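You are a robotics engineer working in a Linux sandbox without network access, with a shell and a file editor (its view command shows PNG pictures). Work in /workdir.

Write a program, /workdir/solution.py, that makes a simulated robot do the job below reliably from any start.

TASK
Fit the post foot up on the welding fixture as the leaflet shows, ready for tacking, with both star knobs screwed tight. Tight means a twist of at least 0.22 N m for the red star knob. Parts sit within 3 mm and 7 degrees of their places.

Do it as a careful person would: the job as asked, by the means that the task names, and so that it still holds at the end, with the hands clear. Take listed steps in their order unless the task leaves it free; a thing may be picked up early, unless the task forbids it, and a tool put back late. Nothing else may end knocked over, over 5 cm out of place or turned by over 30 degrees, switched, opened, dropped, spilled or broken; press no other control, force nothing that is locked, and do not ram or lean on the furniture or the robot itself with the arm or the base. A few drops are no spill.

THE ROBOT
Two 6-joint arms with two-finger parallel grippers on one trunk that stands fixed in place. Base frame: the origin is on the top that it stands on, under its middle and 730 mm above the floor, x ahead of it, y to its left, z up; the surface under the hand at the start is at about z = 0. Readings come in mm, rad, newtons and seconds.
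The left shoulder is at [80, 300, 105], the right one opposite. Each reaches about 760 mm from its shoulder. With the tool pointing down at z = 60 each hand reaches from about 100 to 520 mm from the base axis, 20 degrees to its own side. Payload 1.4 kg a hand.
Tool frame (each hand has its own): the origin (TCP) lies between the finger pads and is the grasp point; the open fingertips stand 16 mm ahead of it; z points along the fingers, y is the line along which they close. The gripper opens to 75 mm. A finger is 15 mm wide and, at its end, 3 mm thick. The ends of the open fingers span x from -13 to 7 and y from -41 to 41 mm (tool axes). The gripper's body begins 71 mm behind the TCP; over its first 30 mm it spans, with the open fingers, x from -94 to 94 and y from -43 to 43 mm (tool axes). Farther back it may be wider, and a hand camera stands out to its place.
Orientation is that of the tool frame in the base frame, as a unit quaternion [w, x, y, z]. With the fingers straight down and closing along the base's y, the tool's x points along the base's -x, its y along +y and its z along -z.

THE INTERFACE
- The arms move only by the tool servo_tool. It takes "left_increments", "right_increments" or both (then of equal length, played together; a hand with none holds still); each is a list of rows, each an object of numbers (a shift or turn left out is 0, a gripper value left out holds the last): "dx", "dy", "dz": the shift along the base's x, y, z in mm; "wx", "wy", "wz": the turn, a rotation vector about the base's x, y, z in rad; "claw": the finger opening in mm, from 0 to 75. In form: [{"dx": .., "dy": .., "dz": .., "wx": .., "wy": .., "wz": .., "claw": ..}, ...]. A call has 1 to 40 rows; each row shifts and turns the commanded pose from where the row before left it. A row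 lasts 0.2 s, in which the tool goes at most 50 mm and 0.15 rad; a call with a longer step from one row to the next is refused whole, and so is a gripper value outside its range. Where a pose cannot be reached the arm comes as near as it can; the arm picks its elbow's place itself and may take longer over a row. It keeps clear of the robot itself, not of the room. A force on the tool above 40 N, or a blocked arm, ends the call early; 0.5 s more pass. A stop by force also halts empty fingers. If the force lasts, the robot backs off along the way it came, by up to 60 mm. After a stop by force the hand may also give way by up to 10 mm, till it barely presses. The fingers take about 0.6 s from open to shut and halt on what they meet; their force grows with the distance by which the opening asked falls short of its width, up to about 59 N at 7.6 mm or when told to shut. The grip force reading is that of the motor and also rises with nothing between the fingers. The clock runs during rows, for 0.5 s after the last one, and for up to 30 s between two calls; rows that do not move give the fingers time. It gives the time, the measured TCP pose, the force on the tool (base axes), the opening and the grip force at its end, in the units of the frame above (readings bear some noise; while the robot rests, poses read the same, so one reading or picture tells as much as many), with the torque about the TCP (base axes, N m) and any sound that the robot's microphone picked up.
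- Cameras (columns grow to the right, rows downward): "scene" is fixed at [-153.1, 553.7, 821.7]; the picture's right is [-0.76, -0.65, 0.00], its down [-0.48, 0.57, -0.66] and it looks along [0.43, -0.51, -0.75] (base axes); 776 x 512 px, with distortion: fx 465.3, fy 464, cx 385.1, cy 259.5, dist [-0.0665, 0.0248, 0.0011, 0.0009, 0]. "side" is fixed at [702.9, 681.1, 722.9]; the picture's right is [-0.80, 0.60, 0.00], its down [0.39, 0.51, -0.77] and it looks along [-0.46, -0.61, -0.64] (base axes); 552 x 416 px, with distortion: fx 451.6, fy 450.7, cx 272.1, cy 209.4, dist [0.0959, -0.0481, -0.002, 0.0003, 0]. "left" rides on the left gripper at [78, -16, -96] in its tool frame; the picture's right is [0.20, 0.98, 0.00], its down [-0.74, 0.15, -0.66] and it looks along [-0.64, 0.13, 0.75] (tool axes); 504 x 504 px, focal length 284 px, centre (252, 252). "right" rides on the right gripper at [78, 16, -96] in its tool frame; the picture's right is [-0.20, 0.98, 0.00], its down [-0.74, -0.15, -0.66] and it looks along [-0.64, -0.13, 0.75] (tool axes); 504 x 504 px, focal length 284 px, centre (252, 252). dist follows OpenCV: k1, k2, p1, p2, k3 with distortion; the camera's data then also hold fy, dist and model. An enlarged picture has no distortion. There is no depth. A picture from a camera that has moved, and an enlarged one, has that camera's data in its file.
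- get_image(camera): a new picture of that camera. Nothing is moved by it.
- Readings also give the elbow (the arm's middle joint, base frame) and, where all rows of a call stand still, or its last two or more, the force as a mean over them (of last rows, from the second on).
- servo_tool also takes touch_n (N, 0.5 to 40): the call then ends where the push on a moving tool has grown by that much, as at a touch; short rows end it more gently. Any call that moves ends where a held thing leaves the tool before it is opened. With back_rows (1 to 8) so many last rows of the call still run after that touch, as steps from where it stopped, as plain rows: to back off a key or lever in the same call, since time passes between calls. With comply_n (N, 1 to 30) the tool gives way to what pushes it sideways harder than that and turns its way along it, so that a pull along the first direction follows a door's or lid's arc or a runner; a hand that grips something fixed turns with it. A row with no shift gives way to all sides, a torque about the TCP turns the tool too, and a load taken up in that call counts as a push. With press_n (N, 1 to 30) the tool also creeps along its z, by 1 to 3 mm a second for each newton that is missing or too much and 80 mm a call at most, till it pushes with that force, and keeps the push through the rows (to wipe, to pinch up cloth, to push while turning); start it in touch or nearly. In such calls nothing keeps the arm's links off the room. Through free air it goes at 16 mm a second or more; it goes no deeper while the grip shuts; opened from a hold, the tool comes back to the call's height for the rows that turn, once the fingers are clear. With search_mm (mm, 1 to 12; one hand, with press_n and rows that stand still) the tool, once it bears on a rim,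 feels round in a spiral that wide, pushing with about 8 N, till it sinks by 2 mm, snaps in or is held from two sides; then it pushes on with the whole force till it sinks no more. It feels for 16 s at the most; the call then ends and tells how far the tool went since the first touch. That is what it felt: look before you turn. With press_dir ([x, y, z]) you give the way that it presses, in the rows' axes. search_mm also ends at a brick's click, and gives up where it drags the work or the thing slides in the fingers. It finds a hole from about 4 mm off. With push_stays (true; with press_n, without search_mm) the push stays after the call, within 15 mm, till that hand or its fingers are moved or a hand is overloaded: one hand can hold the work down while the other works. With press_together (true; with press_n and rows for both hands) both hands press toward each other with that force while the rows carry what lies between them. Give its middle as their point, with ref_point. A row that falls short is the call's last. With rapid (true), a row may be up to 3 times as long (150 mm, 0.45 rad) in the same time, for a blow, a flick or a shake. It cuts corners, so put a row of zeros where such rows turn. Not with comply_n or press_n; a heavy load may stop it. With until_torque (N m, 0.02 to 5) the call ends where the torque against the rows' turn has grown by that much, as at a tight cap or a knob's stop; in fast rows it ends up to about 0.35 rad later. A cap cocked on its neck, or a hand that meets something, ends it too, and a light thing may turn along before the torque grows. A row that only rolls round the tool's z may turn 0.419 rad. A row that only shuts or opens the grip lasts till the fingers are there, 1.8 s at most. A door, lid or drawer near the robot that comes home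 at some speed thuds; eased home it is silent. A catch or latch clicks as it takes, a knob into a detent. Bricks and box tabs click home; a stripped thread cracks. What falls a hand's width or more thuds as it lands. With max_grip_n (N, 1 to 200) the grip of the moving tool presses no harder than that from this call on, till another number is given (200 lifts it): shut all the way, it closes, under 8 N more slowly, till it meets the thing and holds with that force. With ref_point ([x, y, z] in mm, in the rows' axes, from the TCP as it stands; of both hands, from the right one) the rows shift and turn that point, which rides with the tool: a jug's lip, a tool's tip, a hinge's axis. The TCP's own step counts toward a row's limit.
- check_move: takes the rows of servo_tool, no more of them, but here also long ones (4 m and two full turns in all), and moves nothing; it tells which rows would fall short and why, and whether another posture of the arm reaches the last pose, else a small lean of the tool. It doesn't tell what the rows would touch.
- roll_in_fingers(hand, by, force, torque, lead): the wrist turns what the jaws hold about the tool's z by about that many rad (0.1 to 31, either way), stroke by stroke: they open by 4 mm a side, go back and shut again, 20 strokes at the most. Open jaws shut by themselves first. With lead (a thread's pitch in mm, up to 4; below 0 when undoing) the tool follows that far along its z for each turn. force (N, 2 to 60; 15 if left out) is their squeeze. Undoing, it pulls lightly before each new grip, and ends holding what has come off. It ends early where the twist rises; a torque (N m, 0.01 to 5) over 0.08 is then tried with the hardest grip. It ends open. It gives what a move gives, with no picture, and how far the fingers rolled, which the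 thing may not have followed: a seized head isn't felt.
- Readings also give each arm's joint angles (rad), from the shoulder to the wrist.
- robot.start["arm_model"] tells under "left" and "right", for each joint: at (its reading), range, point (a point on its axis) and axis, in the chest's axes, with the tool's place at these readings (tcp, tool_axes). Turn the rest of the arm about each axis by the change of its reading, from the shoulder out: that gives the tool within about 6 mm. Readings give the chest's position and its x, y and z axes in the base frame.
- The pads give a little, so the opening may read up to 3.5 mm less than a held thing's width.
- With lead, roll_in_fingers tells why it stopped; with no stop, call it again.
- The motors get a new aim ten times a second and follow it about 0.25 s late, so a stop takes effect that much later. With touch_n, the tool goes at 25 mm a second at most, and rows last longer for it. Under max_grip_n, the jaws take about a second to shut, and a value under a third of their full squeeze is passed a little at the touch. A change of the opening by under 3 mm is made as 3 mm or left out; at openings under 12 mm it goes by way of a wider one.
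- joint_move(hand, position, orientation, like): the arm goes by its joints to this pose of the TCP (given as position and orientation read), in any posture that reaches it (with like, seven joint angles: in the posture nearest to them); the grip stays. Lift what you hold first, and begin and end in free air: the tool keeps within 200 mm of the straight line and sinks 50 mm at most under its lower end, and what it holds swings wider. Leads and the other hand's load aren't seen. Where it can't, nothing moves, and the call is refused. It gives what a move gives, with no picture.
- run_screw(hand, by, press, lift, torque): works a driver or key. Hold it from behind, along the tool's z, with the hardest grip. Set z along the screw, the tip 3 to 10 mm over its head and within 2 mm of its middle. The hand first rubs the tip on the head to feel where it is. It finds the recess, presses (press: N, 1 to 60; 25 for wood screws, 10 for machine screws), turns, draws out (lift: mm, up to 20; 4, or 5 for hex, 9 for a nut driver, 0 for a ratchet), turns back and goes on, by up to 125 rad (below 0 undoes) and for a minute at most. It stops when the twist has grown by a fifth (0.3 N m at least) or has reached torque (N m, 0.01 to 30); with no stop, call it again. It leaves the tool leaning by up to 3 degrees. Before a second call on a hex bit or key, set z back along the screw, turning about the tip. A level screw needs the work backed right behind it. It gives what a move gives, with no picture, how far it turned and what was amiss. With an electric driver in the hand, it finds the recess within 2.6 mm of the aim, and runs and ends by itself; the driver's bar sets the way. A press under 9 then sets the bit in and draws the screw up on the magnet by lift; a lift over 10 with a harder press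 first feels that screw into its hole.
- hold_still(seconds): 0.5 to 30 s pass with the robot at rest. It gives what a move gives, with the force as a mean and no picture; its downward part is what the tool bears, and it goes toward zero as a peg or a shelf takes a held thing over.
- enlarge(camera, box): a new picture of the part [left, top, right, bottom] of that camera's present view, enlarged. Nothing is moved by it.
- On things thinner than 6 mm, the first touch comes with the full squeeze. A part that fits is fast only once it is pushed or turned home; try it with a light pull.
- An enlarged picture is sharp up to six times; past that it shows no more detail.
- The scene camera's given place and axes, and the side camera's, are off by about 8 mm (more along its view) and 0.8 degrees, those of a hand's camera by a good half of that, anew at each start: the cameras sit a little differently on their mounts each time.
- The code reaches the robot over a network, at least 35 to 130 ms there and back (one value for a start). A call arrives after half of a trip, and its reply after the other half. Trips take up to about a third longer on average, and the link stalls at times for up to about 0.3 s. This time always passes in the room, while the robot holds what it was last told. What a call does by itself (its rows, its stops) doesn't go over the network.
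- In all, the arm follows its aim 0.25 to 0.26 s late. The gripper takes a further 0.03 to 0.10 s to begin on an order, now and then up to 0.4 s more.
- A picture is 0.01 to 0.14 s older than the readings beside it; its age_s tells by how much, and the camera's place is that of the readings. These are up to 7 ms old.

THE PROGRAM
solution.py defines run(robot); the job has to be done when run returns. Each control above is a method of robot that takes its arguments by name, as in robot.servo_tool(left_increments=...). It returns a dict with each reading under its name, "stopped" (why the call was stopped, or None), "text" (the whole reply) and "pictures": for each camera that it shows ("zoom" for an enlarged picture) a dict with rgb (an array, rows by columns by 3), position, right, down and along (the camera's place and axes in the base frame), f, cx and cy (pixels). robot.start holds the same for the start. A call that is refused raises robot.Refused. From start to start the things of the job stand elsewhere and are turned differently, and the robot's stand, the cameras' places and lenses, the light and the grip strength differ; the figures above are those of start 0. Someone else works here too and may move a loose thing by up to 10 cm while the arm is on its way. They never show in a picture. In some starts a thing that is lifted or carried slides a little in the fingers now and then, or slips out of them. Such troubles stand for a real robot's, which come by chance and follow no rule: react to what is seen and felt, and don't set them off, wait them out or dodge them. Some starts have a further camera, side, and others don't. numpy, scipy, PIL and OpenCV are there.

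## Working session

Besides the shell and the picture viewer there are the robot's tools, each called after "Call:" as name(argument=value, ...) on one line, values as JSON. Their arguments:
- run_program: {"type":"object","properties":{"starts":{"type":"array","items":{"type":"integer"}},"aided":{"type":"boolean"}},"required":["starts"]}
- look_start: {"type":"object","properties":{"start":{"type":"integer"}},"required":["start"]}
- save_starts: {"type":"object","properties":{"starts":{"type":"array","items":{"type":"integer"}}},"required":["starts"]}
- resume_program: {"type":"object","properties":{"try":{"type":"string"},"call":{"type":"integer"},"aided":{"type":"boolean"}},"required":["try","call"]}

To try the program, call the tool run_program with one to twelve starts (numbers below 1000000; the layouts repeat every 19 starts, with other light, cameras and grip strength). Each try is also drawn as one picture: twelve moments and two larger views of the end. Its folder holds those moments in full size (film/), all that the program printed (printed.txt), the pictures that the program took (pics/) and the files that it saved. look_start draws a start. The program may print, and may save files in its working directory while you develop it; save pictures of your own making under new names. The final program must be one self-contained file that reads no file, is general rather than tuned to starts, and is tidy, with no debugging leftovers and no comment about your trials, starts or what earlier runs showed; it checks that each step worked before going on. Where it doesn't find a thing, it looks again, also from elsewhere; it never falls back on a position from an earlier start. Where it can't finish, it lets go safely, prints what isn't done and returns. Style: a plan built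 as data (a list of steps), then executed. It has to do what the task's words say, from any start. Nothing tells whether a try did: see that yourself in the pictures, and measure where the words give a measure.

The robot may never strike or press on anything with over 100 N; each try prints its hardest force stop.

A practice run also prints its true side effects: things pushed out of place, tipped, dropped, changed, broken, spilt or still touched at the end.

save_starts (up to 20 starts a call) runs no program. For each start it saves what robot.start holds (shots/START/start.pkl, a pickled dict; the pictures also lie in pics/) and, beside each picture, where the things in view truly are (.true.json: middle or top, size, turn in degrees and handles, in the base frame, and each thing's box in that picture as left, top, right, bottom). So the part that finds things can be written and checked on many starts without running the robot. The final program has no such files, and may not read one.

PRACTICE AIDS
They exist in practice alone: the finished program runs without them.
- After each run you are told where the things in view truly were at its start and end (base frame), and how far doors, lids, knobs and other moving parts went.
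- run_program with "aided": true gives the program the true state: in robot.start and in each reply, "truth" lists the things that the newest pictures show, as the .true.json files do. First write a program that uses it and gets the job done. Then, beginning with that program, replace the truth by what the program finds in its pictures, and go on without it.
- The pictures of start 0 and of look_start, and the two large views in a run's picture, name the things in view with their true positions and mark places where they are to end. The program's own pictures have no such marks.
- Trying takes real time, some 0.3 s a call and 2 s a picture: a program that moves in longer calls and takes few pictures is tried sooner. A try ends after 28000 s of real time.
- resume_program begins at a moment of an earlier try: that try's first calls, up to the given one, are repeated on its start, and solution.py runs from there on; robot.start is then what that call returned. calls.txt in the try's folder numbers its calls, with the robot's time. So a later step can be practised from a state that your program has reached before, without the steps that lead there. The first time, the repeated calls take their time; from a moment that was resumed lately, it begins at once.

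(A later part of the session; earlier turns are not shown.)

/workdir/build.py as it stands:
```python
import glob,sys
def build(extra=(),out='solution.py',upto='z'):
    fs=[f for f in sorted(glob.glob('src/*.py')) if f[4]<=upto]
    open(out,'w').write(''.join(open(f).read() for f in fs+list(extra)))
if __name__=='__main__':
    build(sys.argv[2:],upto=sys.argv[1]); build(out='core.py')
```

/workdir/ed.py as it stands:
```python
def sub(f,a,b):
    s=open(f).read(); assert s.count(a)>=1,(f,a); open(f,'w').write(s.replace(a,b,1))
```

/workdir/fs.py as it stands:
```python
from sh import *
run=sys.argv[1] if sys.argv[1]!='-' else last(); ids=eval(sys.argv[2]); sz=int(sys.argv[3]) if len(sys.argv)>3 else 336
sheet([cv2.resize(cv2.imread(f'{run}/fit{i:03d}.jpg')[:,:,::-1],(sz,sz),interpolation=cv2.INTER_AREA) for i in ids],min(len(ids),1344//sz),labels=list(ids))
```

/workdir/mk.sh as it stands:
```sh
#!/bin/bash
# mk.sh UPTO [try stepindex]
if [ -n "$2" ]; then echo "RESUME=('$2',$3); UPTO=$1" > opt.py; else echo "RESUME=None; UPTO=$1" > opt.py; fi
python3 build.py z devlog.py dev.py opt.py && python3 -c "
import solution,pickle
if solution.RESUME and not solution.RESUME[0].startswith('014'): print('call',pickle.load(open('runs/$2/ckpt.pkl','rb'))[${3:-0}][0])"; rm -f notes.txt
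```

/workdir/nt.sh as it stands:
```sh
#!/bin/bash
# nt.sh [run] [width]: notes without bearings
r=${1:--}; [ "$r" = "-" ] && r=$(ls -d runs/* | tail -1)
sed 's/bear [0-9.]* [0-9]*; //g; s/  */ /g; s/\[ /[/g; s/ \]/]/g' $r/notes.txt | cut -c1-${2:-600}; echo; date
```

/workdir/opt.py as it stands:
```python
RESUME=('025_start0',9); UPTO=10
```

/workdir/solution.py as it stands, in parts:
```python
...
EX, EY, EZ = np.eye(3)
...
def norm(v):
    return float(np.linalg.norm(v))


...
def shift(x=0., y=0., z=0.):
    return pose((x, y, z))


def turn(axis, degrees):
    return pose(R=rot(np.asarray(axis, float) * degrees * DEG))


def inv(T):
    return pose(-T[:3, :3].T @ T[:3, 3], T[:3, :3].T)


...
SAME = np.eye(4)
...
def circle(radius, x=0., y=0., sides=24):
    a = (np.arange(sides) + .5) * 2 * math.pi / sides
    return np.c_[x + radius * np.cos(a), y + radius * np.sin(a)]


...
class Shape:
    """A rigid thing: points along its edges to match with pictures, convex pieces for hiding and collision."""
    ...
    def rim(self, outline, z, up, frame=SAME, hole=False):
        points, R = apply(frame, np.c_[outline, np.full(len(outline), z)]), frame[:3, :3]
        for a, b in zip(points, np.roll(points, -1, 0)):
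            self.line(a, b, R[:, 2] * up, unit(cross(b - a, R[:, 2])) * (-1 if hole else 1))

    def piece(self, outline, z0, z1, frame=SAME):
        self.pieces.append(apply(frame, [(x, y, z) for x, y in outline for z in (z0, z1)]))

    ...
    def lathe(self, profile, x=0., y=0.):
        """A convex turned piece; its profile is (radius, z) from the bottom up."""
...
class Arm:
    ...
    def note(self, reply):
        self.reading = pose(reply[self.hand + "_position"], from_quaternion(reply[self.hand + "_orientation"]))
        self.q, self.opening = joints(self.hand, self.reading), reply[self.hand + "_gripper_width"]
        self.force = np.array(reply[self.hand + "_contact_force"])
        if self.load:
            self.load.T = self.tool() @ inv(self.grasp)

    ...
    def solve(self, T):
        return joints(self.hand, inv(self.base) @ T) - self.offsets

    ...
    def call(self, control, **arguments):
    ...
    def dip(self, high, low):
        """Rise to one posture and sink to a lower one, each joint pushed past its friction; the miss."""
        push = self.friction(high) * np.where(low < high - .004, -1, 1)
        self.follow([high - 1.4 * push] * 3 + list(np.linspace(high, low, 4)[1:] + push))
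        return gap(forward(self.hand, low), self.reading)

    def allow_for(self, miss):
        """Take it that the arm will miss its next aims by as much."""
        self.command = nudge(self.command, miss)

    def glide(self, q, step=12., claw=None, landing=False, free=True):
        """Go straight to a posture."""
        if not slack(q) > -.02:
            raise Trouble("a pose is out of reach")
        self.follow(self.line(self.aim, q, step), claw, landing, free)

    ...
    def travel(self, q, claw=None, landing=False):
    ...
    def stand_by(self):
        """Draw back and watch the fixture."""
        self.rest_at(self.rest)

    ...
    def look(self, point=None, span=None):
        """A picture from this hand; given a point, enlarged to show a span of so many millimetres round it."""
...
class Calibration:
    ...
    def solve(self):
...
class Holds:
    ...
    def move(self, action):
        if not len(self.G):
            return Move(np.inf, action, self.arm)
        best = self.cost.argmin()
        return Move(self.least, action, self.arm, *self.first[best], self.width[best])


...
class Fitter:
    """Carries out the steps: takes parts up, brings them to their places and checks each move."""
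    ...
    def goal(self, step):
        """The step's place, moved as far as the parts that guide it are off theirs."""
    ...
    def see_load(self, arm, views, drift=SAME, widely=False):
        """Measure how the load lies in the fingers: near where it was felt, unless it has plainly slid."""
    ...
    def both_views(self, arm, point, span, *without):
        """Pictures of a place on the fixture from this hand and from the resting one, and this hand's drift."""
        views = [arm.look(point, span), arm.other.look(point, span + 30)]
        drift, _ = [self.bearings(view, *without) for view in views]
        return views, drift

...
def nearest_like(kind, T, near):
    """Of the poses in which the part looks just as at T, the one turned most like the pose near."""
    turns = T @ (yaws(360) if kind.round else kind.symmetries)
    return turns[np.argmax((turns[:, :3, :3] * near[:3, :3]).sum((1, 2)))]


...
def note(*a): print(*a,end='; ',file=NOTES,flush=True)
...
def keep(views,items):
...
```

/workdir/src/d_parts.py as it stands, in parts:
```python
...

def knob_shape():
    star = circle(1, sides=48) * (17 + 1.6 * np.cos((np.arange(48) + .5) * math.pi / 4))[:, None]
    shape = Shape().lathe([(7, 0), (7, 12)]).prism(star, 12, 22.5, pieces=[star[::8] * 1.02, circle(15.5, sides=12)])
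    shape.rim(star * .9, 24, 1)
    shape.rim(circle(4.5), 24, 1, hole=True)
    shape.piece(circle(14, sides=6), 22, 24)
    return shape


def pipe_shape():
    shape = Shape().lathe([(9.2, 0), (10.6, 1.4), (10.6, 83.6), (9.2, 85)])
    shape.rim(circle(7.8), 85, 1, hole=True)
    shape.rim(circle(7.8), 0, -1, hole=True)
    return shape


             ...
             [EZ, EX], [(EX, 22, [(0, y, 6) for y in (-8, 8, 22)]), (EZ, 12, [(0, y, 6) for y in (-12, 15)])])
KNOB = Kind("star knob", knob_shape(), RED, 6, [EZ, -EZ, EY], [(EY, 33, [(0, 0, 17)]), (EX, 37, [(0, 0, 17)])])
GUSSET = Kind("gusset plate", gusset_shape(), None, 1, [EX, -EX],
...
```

View /workdir/v/a.png

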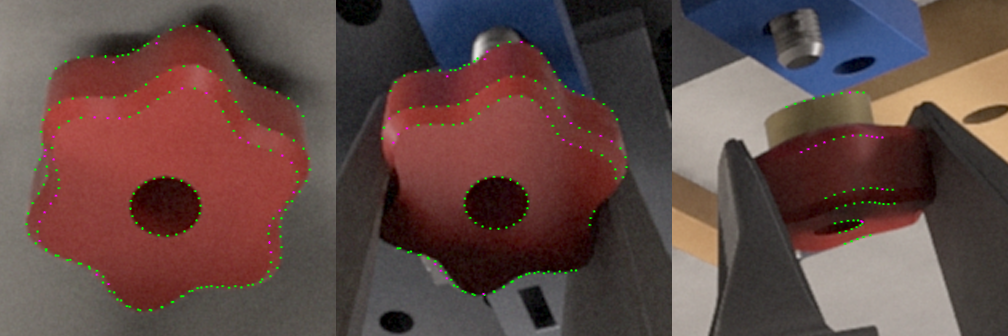

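```bash
cd /workdir && python3 - <<'EOF'
from ed import sub
s=open('src/d_parts.py').read()
i=s.index('def knob_shape'); j=s.index('def pipe_shape')
s=s[:i]+'''def knob_shape():
    ring = circle(1, sides=60)
    star = ring * (16.3 + 1.75 * np.cos((np.arange(60) + .5) * math.pi / 5))[:, None]
    shape = Shape().lathe([(10, 0), (10, 9.3)])
    for outline, z, up in ((star, 9.3, -1), (star, 20.3, 1), (star - 1.64 * ring, 22.2, 1)):
        shape.rim(outline, z, up)
    for z, up in ((0, -1), (22.2, 1)):
        shape.rim(circle(4.3), z, up, hole=True)
    for first in (0, 10, 20):
        shape.piece(star[np.array([-3, -1, 0, 2, 27, 29, 30, 32]) + first], 9.3, 20.3)
    shape.piece(circle(14.7, sides=12), 9.3, 21.6)
    return shape


'''+s[j:]
s=s.replace("[EZ, -EZ, EY], [(EY, 33, [(0, 0, 17)]), (EX, 37, [(0, 0, 17)])])","[EZ, -EZ, EY, (0, -.8, .6)],\n            [(EY, 31, [(0, 0, 15)]), (EX, 36, [(0, 0, 15)])])")
open('src/d_parts.py','w').write(s)
open('x8.py','w').write('''
def test_put(self, thing, move, goal, depth, twist=0.):
    arm=move.arm; goal = nearest_like(thing.kind, goal, move.tool @ inv(arm.meant)); drift=SAME
    def posture(height,spot=(0,0),yaw=0): return arm.solve(drift @ shift(*spot,depth + height) @ goal @ turn(EZ,yaw) @ arm.grasp)
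    def landed(): return (inv(drift)@thing.T)[:3,3]-goal[:3,3]-EZ*depth
    def txt(r): return [l for l in r["text"].split("\\n") if not l.startswith(("left_", "right_", "chest", "truth", "clock"))]
    arm.other.stand_by(); arm.travel(posture(17)); arm.allow_for(arm.dip(posture(17), posture(10)))
    views, drift = self.both_views(arm, thing.middle - 5 * EZ, 110); self.see_load(arm, views, drift)
    for i in range(10):
        arm.dip(posture(4),posture(-7)); t=landed(); note('\\ndip',t.round(1),arm.force)
        if i>=5 and norm(t[:2])<.6: break
        arm.allow_for(np.r_[.5*t[:2],0,0,0,0])
    arm.glide(posture(-7),landing=True,free=False); note('\\nshaken',landed().round(1),np.degrees(arm.q).round())
    keep([arm.other.look(thing.middle,70)],[])
    for k in range(7):
        r=arm.call("roll_in_fingers", hand=arm.hand, by=6.3, force=20., torque=twist, lead=1.25); arm.command=arm.reading
        note('\\nroll',r['clock'],landed().round(1),arm.opening,np.degrees(arm.q).round(),r[arm.hand+'_moment'],txt(r)); keep([arm.other.look(thing.middle,70)],[])
        if r['stopped']: break
    raise Exception('end')
Fitter.put=test_put
''')
EOF
./mk.sh 10 025_start0 9; cat x8.py >> solution.py
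```

```text
call 287
```

Call:
resume_program(try="025_start0", call=287, aided=true)

```text
start 0: the program ran to its end; ended at 1099 s after 25 calls; force stops 0; side effects: none; picture: runs/027_start0/film.png
truly, at the start (base frame, mm): slotted sole plate middle [420.0, -320.0, 18.0], turned -90.0 degrees; crown plate middle [420.0, -460.0, 17.0], turned -90.0 degrees; socket pipe middle [402.0, -62.0, 43.0], turned -85.0 degrees; rest bar middle [190.0, 440.0, 14.0], turned -87.0 degrees; locating pin middle [576.0, 173.0, 24.0], turned -176.0 degrees; heel post middle [397.0, 32.0, 21.0], turned 91.0 degrees; clamp strap middle [485.0, 299.0, 6.0], turned -63.0 degrees; gusset plate middle [272.0, -479.0, 31.0], turned -90.0 degrees; cheek plate middle [272.0, -330.0, 40.0], turned -90.0 degrees; web plate middle [272.0, -408.0, 36.0], turned -90.0 degrees; rest bar middle [99.0, 24.0, 14.0], turned 115.0 degrees; locating pin middle [150.0, 321.0, 24.0], turned 100.0 degrees; heel post middle [364.0, 427.0, 21.0], turned 104.0 degrees; clamp strap middle [163.0, 111.0, 6.0], turned -154.0 degrees; gusset plate middle [328.0, -479.0, 31.0], turned -90.0 degrees; cheek plate middle [328.0, -330.0, 40.0], turned -90.0 degrees
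truly, at the end (base frame, mm): slotted sole plate middle [304.0, -66.0, 42.0], turned -90.0 degrees; crown plate middle [420.0, -460.0, 17.0], turned -90.0 degrees; socket pipe middle [402.0, -62.0, 43.0], turned -85.0 degrees; rest bar middle [305.0, -35.0, 25.0], turned -90.0 degrees; locating pin middle [305.0, -125.0, 35.0], turned -101.0 degrees; heel post middle [305.0, -185.0, 32.0], turned -179.0 degrees; clamp strap middle [305.0, 35.0, 52.0], turned 90.0 degrees; gusset plate middle [272.0, -479.0, 31.0], turned -90.0 degrees; cheek plate middle [272.0, -330.0, 40.0], turned -90.0 degrees; web plate middle [272.0, -408.0, 36.0], turned -90.0 degrees; rest bar middle [305.0, -95.0, 25.0], turned -90.0 degrees; locating pin middle [305.0, -5.0, 35.0], turned -57.0 degrees; heel post middle [305.0, 55.0, 32.0], turned -13.0 degrees; clamp strap middle [320.0, -170.0, 47.0], turned -76.0 degrees; gusset plate middle [328.0, -479.0, 31.0], turned -90.0 degrees; cheek plate middle [328.0, -330.0, 40.0], turned -90.0 degrees
Traceback (most recent call last):
  File "solution.py", line 2175, in run
    note(f'\n@{i} call {CK[i][0]} t {robot.clock:.0f}'); fitter.carry_out(step)
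                                                         ~~~~~~~~~~~~~~~~^^^^^^
  File "solution.py", line 2079, in carry_out
    getattr(self, move.action)(thing, move, step)
    ~~~~~~~~~~~~~~~~~~~~~~~~~~^^^^^^^^^^^^^^^^^^^
  File "solution.py", line 1999, in seat
    self.put(thing, move, self.goal(step), step.depth, step.twist)
    ~~~~~~~~^^^^^^^^^^^^^^^^^^^^^^^^^^^^^^^^^^^^^^^^^^^^^^^^^^^^^^
  File "solution.py", line 2201, in test_put
    raise Exception('end')
Exception: end
```

```bash
cd /workdir && ./nt.sh - 400
```

```text
@9 call 287 t 0; 
pick star knob left 1.7; seen 0.71 978 [1.8 -0.4 0.0 0.0 -0.0 -0.7]; #0; grip -2.0 [-0.7 0.2 1.2 0.2 -0.4 0.0]; 
seat star knob left 0.3; narrow/wide 0.57 0.57; load 0.57 853 [1.2 -0.2 -1.8 -0.0 0.5 0.2]; #1; #2; 
dip [0.2 -0.1 0.3] [-0.6 -2.6 9.7]; 
dip [0.3 -0.2 0.4] [0.5 -2.6 8.7]; 
dip [0.3 -0.1 0.3] [0.1 -2.6 8.1]; 
dip [0.2 -0.1 0.4] [0.1 -2.6 9.3]; 
dip [0.2 -0.2 0.5] [1.1 -2. 8.]; 
dip [0.2 -0.2 0.5] [1.6 -1.6 8.1]; 
shaken [-0.2 -0.7 0.9] [-53. 24. 83. 74. 1. 60.]; #3; 
roll 1006.0 [7. -4.2 -11.2] 45.5 [-52. 29. 78. 75. 2. 54.] [-0.01, -0.01, 0.05] ['fingers rolled: 6.301', 'strokes: 3']; #4; 
roll 1057.9 [4.7 -4.3 -13.6] 68.6 [-54. 24. 86. 71. 0. 74.] [0.02, 0.0, 0.01] ['fingers rolled: 6.301', 'strokes: 5']; #5; STOP the twist at the wrist rose to the torque asked for; 
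roll 1098.8 [-0.7 0.5 -17.4] 74.5 [-40. 23. 89. 71. 1. -93.] [0.01, 0.04, 0.04] ['fingers rolled: 0.017', 'strokes: 2', 'stopped: the twist at the wrist rose to the torque asked for']; #6; 

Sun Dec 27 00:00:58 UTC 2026
```

```bash
cd /workdir && wc -l src/* && cat mk.sh && python3 fs.py - "[3,4,5,6]"
```

```text
   113 src/a_math.py
    57 src/b_kin.py
   148 src/c_shape.py
   190 src/d_parts.py
   249 src/e_vision.py
    98 src/f_world.py
   262 src/g_arm.py
   250 src/h_survey.py
   214 src/i_find.py
   192 src/j_plan.py
    27 src/k_steps.py
   292 src/l_work.py
    16 src/m_main.py
  2108 total
#!/bin/bash
# mk.sh UPTO [try stepindex]
if [ -n "$2" ]; then echo "RESUME=('$2',$3); UPTO=$1" > opt.py; else echo "RESUME=None; UPTO=$1" > opt.py; fi
python3 build.py z devlog.py dev.py opt.py && python3 -c "
import solution,pickle
if solution.RESUME and not solution.RESUME[0].startswith('014'): print('call',pickle.load(open('runs/$2/ckpt.pkl','rb'))[${3:-0}][0])"; rm -f notes.txt
```

```bash
cd /workdir && cat src/l_work.py
```

```text
# ---------------------------------------------------------------- handling the parts

ENTERED = .5
TEST = 1


class Fitter:
    """Carries out the steps: takes parts up, brings them to their places and checks each move."""

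    def __init__(self, arms, world, survey):
        self.arms, self.world, self.survey = arms, world, survey

    def fitted(self):
        return [thing for thing in self.world.things if thing.step]

    def goal(self, step):
        """The step's place, moved as far as the parts that guide it are off theirs."""
        F = self.world.fixture
        goal = F @ step.place
        guides = [thing for thing in self.fitted() if thing.kind in step.guides]
        if not guides:
            return goal
        marks = apply(goal, box(-15, 15, -15, 15) @ np.eye(2, 3)) + EZ * step.depth
        moved = np.mean([apply(thing.T @ inv(nearest_like(thing.kind, F @ thing.step.place, thing.T)), marks) for thing in guides], 0)
        was, now = ((points - points.mean(0)) @ [1, 1j, 0] for points in (marks, moved))
        return nudge(goal, np.r_[(moved - marks).mean(0)[:2], 0, 0, 0, np.angle(now @ was.conj())])

    # -------- looking

    def bearings(self, view, *without):
        """Put the camera where the fixture and what stands on it show it to be; the motion that undoes this."""
        world, F = self.world, self.world.fixture
        fitted = [thing for thing in self.fitted() if thing not in without]
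        group = LANDMARKS + [(thing.shape, inv(F) @ thing.T) for thing in fitted]
        A = lever(F[:3, 3] - view.eye)
        fit = locate(world.unveil([view], *world.cell[:2], *fitted), group, F, A @ spread(1.2, .3) @ A.T)
        drift = fit.T @ inv(F) if fit.share > .4 else SAME
        view.T = inv(drift) @ view.T
        note("bear", round(fit.share, 2), round(fit.length))
        return drift

    def feel(self, arm):
        """Check by the opening that the fingers still hold their load."""
        if not self.holds(arm):
            raise Trouble(f"the {arm.load.name} is not in the {arm.hand} hand")

    def see_load(self, arm, views, drift=SAME, widely=False):
        """Measure how the load lies in the fingers: near where it was felt, unless it has plainly slid."""
        thing, tool = arm.load, inv(drift) @ arm.tool()
        T, axes, spin = tool @ inv(arm.grasp), tool[:3, :3], 15 if thing.kind is KNOB else .8
        self.world.unveil(views, thing)
        fit = settle_on(views, thing.kind, T, spread([1.2, .5, 1.2], [.7, 1, spin], axes))
        wide = settle_on(views, thing.kind, T, spread([4, .7, 4], [1.5, 9, spin + 1], axes), 5)
        note("narrow/wide", round(fit.share, 2), round(wide.share, 2))
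        if wide.share > fit.share + (.02 if widely else .3 if thing.kind is BAR else .12):
            fit = wide
        note("load", round(fit.share, 2), round(fit.length), fmt(gap(inv(arm.grasp), inv(tool) @ fit.T)))
        keep(views, [(thing.shape, fit.T)])
        if fit.share < .3:
            raise Trouble(f"the {thing.name} does not show in the {arm.hand} hand")
        arm.grasp = inv(fit.T) @ tool
        thing.T = arm.tool() @ inv(arm.grasp)

    def both_views(self, arm, point, span, *without):
        """Pictures of a place on the fixture from this hand and from the resting one, and this hand's drift."""
        views = [arm.look(point, span), arm.other.look(point, span + 30)]
        drift, _ = [self.bearings(view, *without) for view in views]
        return views, drift

    # -------- moves

    def take(self, arm, thing, T, grasp, width):
        """Shut the fingers on a part at the pose T; they square it up and bring it to their middle."""
        off = gap(inv(grasp), inv(arm.tool()) @ T) @ lever(-inv(grasp)[:3, 3]).T
        arm.set_claw(0)
        note("grip", round(arm.opening - width, 1), fmt(off))
        if not -5.5 < arm.opening - width < 3 or arm.opening < 1.2:
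            raise Trouble(f"the {arm.hand} hand missed the {thing.name}")
        arm.load, arm.meant, arm.width, thing.holder = thing, grasp, width, arm
        arm.grasp = grasp @ inv(nudge(SAME, off * [1, 0, 1, 0, 1, 0]))

    def let_go(self, arm):
        thing, arm.load = arm.load, None
        if thing.holder is arm:
            thing.holder = None
        arm.set_claw(max(arm.width + 2 * GAP, 14))

    def pick(self, thing, move, step):
        arm, world, kind = move.arm, self.world, thing.kind
        relative, top = inv(thing.T) @ move.tool, apply(thing.T, thing.shape.corners)[:, 2].max()
        hover = max(top + 14 - apply(move.tool, (0, 0, 14))[2], 24)
        arm.other.give_way(arm.solve(move.tool))
        arm.travel(arm.raised(arm.solve(move.tool), hover), claw=max(move.width + 2 * GAP, 14), landing=True)
        view = arm.look(thing.middle, 2 * thing.shape.radius + 60)
        world.unveil([view], thing)
        fit = settle_on([view], kind, thing.T, spread([2.5, 2.5, 1], [1.5, 1.5, 4]))
        if not thing.depth:
            fit = fit_free([view], kind, fit, world.relief(thing))
        note("seen", round(fit.share, 2), round(fit.length), fmt(gap(thing.T, fit.T)))
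        keep([view], [(thing.shape, fit.T)])
        if fit.share < .35:
            raise Trouble(f"the {thing.name} is not where it was")
        thing.T = fit.T
        tool = thing.T @ relative
        way = unit(EZ - tool[:3, 1] * tool[2, 1])
        near = arm.solve(pose(way * 15) @ tool)
        if norm(gap(tool, move.tool)[:2]) > 3:
            arm.glide(arm.raised(near, hover - 15), landing=True)
        arm.follow(arm.line(arm.aim, near, 8.) + arm.line(near, arm.solve(tool), 6.), landing=True)
        if norm(arm.miss[:3]) > 2.2:
            arm.glide(arm.solve(tool), landing=True, free=False)
        self.take(arm, thing, thing.T, move.grasp, move.width)
        arm.glide(arm.solve(shift(z=max(LIFT, thing.depth + 6)) @ tool), 6., landing=kind.mass > .3)
        thing.depth = 0.
        self.feel(arm)

    def probe(self, arm, goal, depth, drift):
        """Dip the load again and again where its hole most likely is; the drift with which it went in, if it did."""
        thing, level = arm.load, 0.
        heights = apply(goal, thing.shape.corners)[:, 2]
        foot = thing.shape.corners[heights < heights.min() + .2].mean(0)
        spots = np.dstack(np.meshgrid(*[np.arange(-3, 3.1, .25)] * 2))
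        belief = np.exp(-dot(spots, spots) / 1.) + .06 * np.exp(-dot(spots, spots) / 5.)

        def posture(height):
            return arm.solve(drift @ shift(*spot, depth + height) @ goal @ arm.grasp)

        def landed():
            return apply(inv(drift) @ thing.T, foot) - apply(goal, foot) - EZ * depth

        for _ in range(10 if thing.kind is not KNOB else 6):
            spot = spots.reshape(-1, 2)[np.argmax(cv2.GaussianBlur(belief, (0, 0), 2.4))]
            arm.dip(posture(level + 4), posture(-min(depth + 1, 10)))
            touch = landed()
            if -ENTERED * min(depth, 10) < touch[2] < -1:
                arm.glide(posture(-min(depth, 10)), landing=True, free=False)
            note("dip", spot, touch.round(1), landed()[2].round(1))
            if landed()[2] < -ENTERED * min(depth, 10):
                return pose(landed() * [1, 1, 0]) @ drift
            arm.allow_for(np.r_[(.75 if norm(touch[:2] - spot) > 2 else .45) * (touch[:2] - spot), 0, 0, 0, 0])
            belief *= 1 - .85 * np.exp(-(np.linalg.norm(spots - touch[:2], axis=2) / .8) ** 3)
            level = max(touch[2], 0)

    def lower(self, arm, goal, depth):
        """Aim the load at the goal by both hands' cameras and feel it into its hole; the hand's drift."""
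        thing, drift, felt = arm.load, SAME, arm.grasp

        def posture(height):
            return arm.solve(drift @ shift(z=depth + height) @ goal @ arm.grasp)

        arm.other.stand_by()
        arm.travel(posture(17))
        for attempt in range(4):
            arm.allow_for(arm.dip(posture(17 - 4 * bool(attempt)), posture(10 - 3 * bool(attempt))))
            self.feel(arm)
            views, drift = self.both_views(arm, thing.middle - 5 * EZ, 2 * thing.shape.radius + 80)
            arm.grasp = felt
            self.see_load(arm, views, drift, widely=attempt % 2)
            entered = self.probe(arm, goal, depth, drift) if depth else drift
            if entered is None and thing.kind is KNOB: return drift
            if entered is not None:
                return entered
        arm.glide(posture(17))
        raise Trouble(f"the {thing.name} would not go in")

    def put(self, thing, move, goal, depth, twist=0.):
        arm = move.arm
        goal = nearest_like(thing.kind, goal, move.tool @ inv(arm.meant))
        drift = self.lower(arm, goal, depth)
        if not twist:
            arm.glide(arm.solve(drift @ shift(z=-3 if depth else -1) @ goal @ arm.grasp), 5., landing=True, free=False)
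        note("down", round((inv(drift) @ thing.T)[2, 3] - goal[2, 3], 1), arm.force)
        if twist:
            self.screw(arm, twist)
        self.let_go(arm)
        thing.T, thing.depth = goal, depth
        arm.glide(arm.raised(arm.aim, 35), 7.)
        views, _ = self.both_views(arm, thing.middle, 2 * thing.shape.radius + 80, thing)
        fit = settle_on(self.world.unveil(views, thing), thing.kind, goal, spread([1, 1, 2], [2, 2, 15 if thing.kind is KNOB else 1.5]))
        off = gap(goal, fit.T)
        note("sits", round(fit.share, 2), fmt(off))
        keep(views, [(thing.shape, fit.T)])
        if fit.share < .35 or norm(off[:3]) > 2.5 or norm(off[3:5]) > 5 * DEG:
            raise Trouble(f"the {thing.name} does not sit in its place")
        thing.T = settle_on(views, thing.kind, nudge(goal, off * [1, 1, 0, 0, 0, 1]), spread([.5, .5, .03], [.05, .05, 1])).T

    def screw(self, arm, twist):
        for _ in range(6):
            reply = arm.call("roll_in_fingers", hand=arm.hand, by=12., force=20., torque=twist, lead=1.25)
            note("\nscrew", reply["clock"], reply[arm.hand + "_position"], arm.opening, [l for l in reply["text"].split("\n") if not l.startswith(("left_", "right_", "chest", "truth", "clock"))])
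            arm.command = arm.reading
            keep([arm.other.look(arm.tool()[:3, 3], 90)], [])
            if "twist" in reply["text"]:
                break

    def seat(self, thing, move, step):
        self.put(thing, move, self.goal(step), step.depth, step.twist)
        thing.step = step

    def park(self, thing, move, step):
        self.put(thing, move, move.tool @ inv(move.arm.meant), move.more)

    def hand_over(self, thing, move, step):
        giver, taker, (grasp, width) = move.arm, move.arm.other, move.more
        place, back = move.tool @ inv(giver.meant), shift(z=-BACK_OFF)
        taker.rest_at(taker.home)
        giver.travel(giver.solve(move.tool @ back))
        taker.travel(taker.solve(place @ grasp @ back), claw=max(width + 2 * GAP, 14))
        giver.settle(giver.solve(move.tool))
        self.feel(giver)
        self.see_load(giver, [giver.look(thing.middle, 2 * thing.shape.radius + 50)])
        for distance in (42, 22):
            taker.glide(taker.solve(thing.T @ grasp @ shift(z=-distance)), landing=True)
            T = thing.T if distance == 42 else seen
            view = taker.look(thing.middle, 2 * thing.shape.radius + 50)
            fit = settle_on(self.world.unveil([view], thing), thing.kind, T, spread(1.5, 1.))
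            note("other", round(fit.share, 2), fmt(gap(thing.T, fit.T)))
            seen = fit.T if fit.share > .4 else T
        taker.glide(taker.solve(seen @ grasp), 5., landing=True)
        note("at", fmt(gap(seen @ grasp, taker.tool())))
        self.take(taker, thing, seen, grasp, width)
        self.let_go(giver)
        giver.glide(giver.solve(giver.tool(giver.aim) @ back), 7.)
        taker.glide(taker.solve(place @ grasp @ back))
        giver.rest_at(giver.home)
        self.feel(taker)

    def set_down(self, thing):
        """Lay the load on a free spot of the table just as it is held."""
        arm, relief = thing.holder, self.world.relief()
        tool, spots = arm.tool(arm.aim), self.survey.table()
        low = apply(tool @ inv(arm.grasp), thing.shape.corners)[:, 2].min()
        spots = spots[relief.wide.ravel()[relief.cells(spots)] < 12]
        tools = np.array([pose((x, y, tool[2, 3] - low + 3), rot(EZ * yaw) @ tool[:3, :3]) for x, y, _ in spots for yaw in (0, -.6, .6)])
        q = arm.solve(tools)
        cost = strain(q, arm.solve(shift(z=LIFT) @ tools)) + np.linalg.norm(tools[:, :2, 3] - (250, 0), axis=1) / 100
        for i in np.argsort(cost)[:40]:
            if np.isfinite(cost[i]) and arm.room(q[i:i + 1], arm.width + 2 * GAP, relief)[0]:
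                arm.travel(q[i], landing=True)
                self.let_go(arm)
                arm.glide(arm.raised(arm.aim, 50), 7.)
                return
        raise Trouble(f"there is no room to put the {thing.name} down")

    def holds(self, arm):
        return -5.5 < arm.opening - arm.width < 3 and arm.opening > 1.2

    def recover(self, thing, let_go):
        """After a trouble: free the hands and find out where the part now is."""
        if thing.holder and self.holds(thing.holder):
            if not let_go:
                return thing
            self.set_down(thing)
        for arm in self.arms:
            if arm.load:
                self.let_go(arm)
            elif arm.opening < 60:
                arm.set_claw(max(arm.opening + 2 * GAP, 14))
        self.world.things.remove(thing)
        for arm in self.arms:
            if arm.tool()[2, 3] < 130:
                arm.glide(arm.raised(arm.aim, 50), 7.)
        return self.survey.search(thing.kind, thing.middle)

    def carry_out(self, step):
        """Bring a part of the step's kind to its place, trying anew after each trouble."""
        side, thing, failures = step.place[1, 3] + step.place[0, 3], None, 0
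        while not (thing and thing.step):
            try:
                if thing not in self.world.things:
                    free = [thing for thing in self.world.things if thing.kind is step.kind and not thing.step]
                    thing = max(free, key=lambda thing: (thing.middle[1] + .1 * thing.middle[0]) * side) if free else self.survey.search(step.kind)
                move = next_move(self.arms, self.world, thing, self.goal(step), step.depth, bool(step.twist), failures)
                if not np.isfinite(move.cost):
                    raise Trouble(f"there is no way to move the {thing.name}")
                note("\n" + move.action, thing.name, move.arm.hand, round(move.cost, 1))
                getattr(self, move.action)(thing, move, step)
            except Trouble as trouble:
                note("\nTROUBLE", trouble)
                failures += 1
                if failures > 6:
                    raise
                if thing in self.world.things:
                    thing = self.recover(thing, failures % 2 == 0)


def nearest_like(kind, T, near):
    """Of the poses in which the part looks just as at T, the one turned most like the pose near."""
    turns = T @ (yaws(360) if kind.round else kind.symmetries)
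    return turns[np.argmax((turns[:, :3, :3] * near[:3, :3]).sum((1, 2)))]
```

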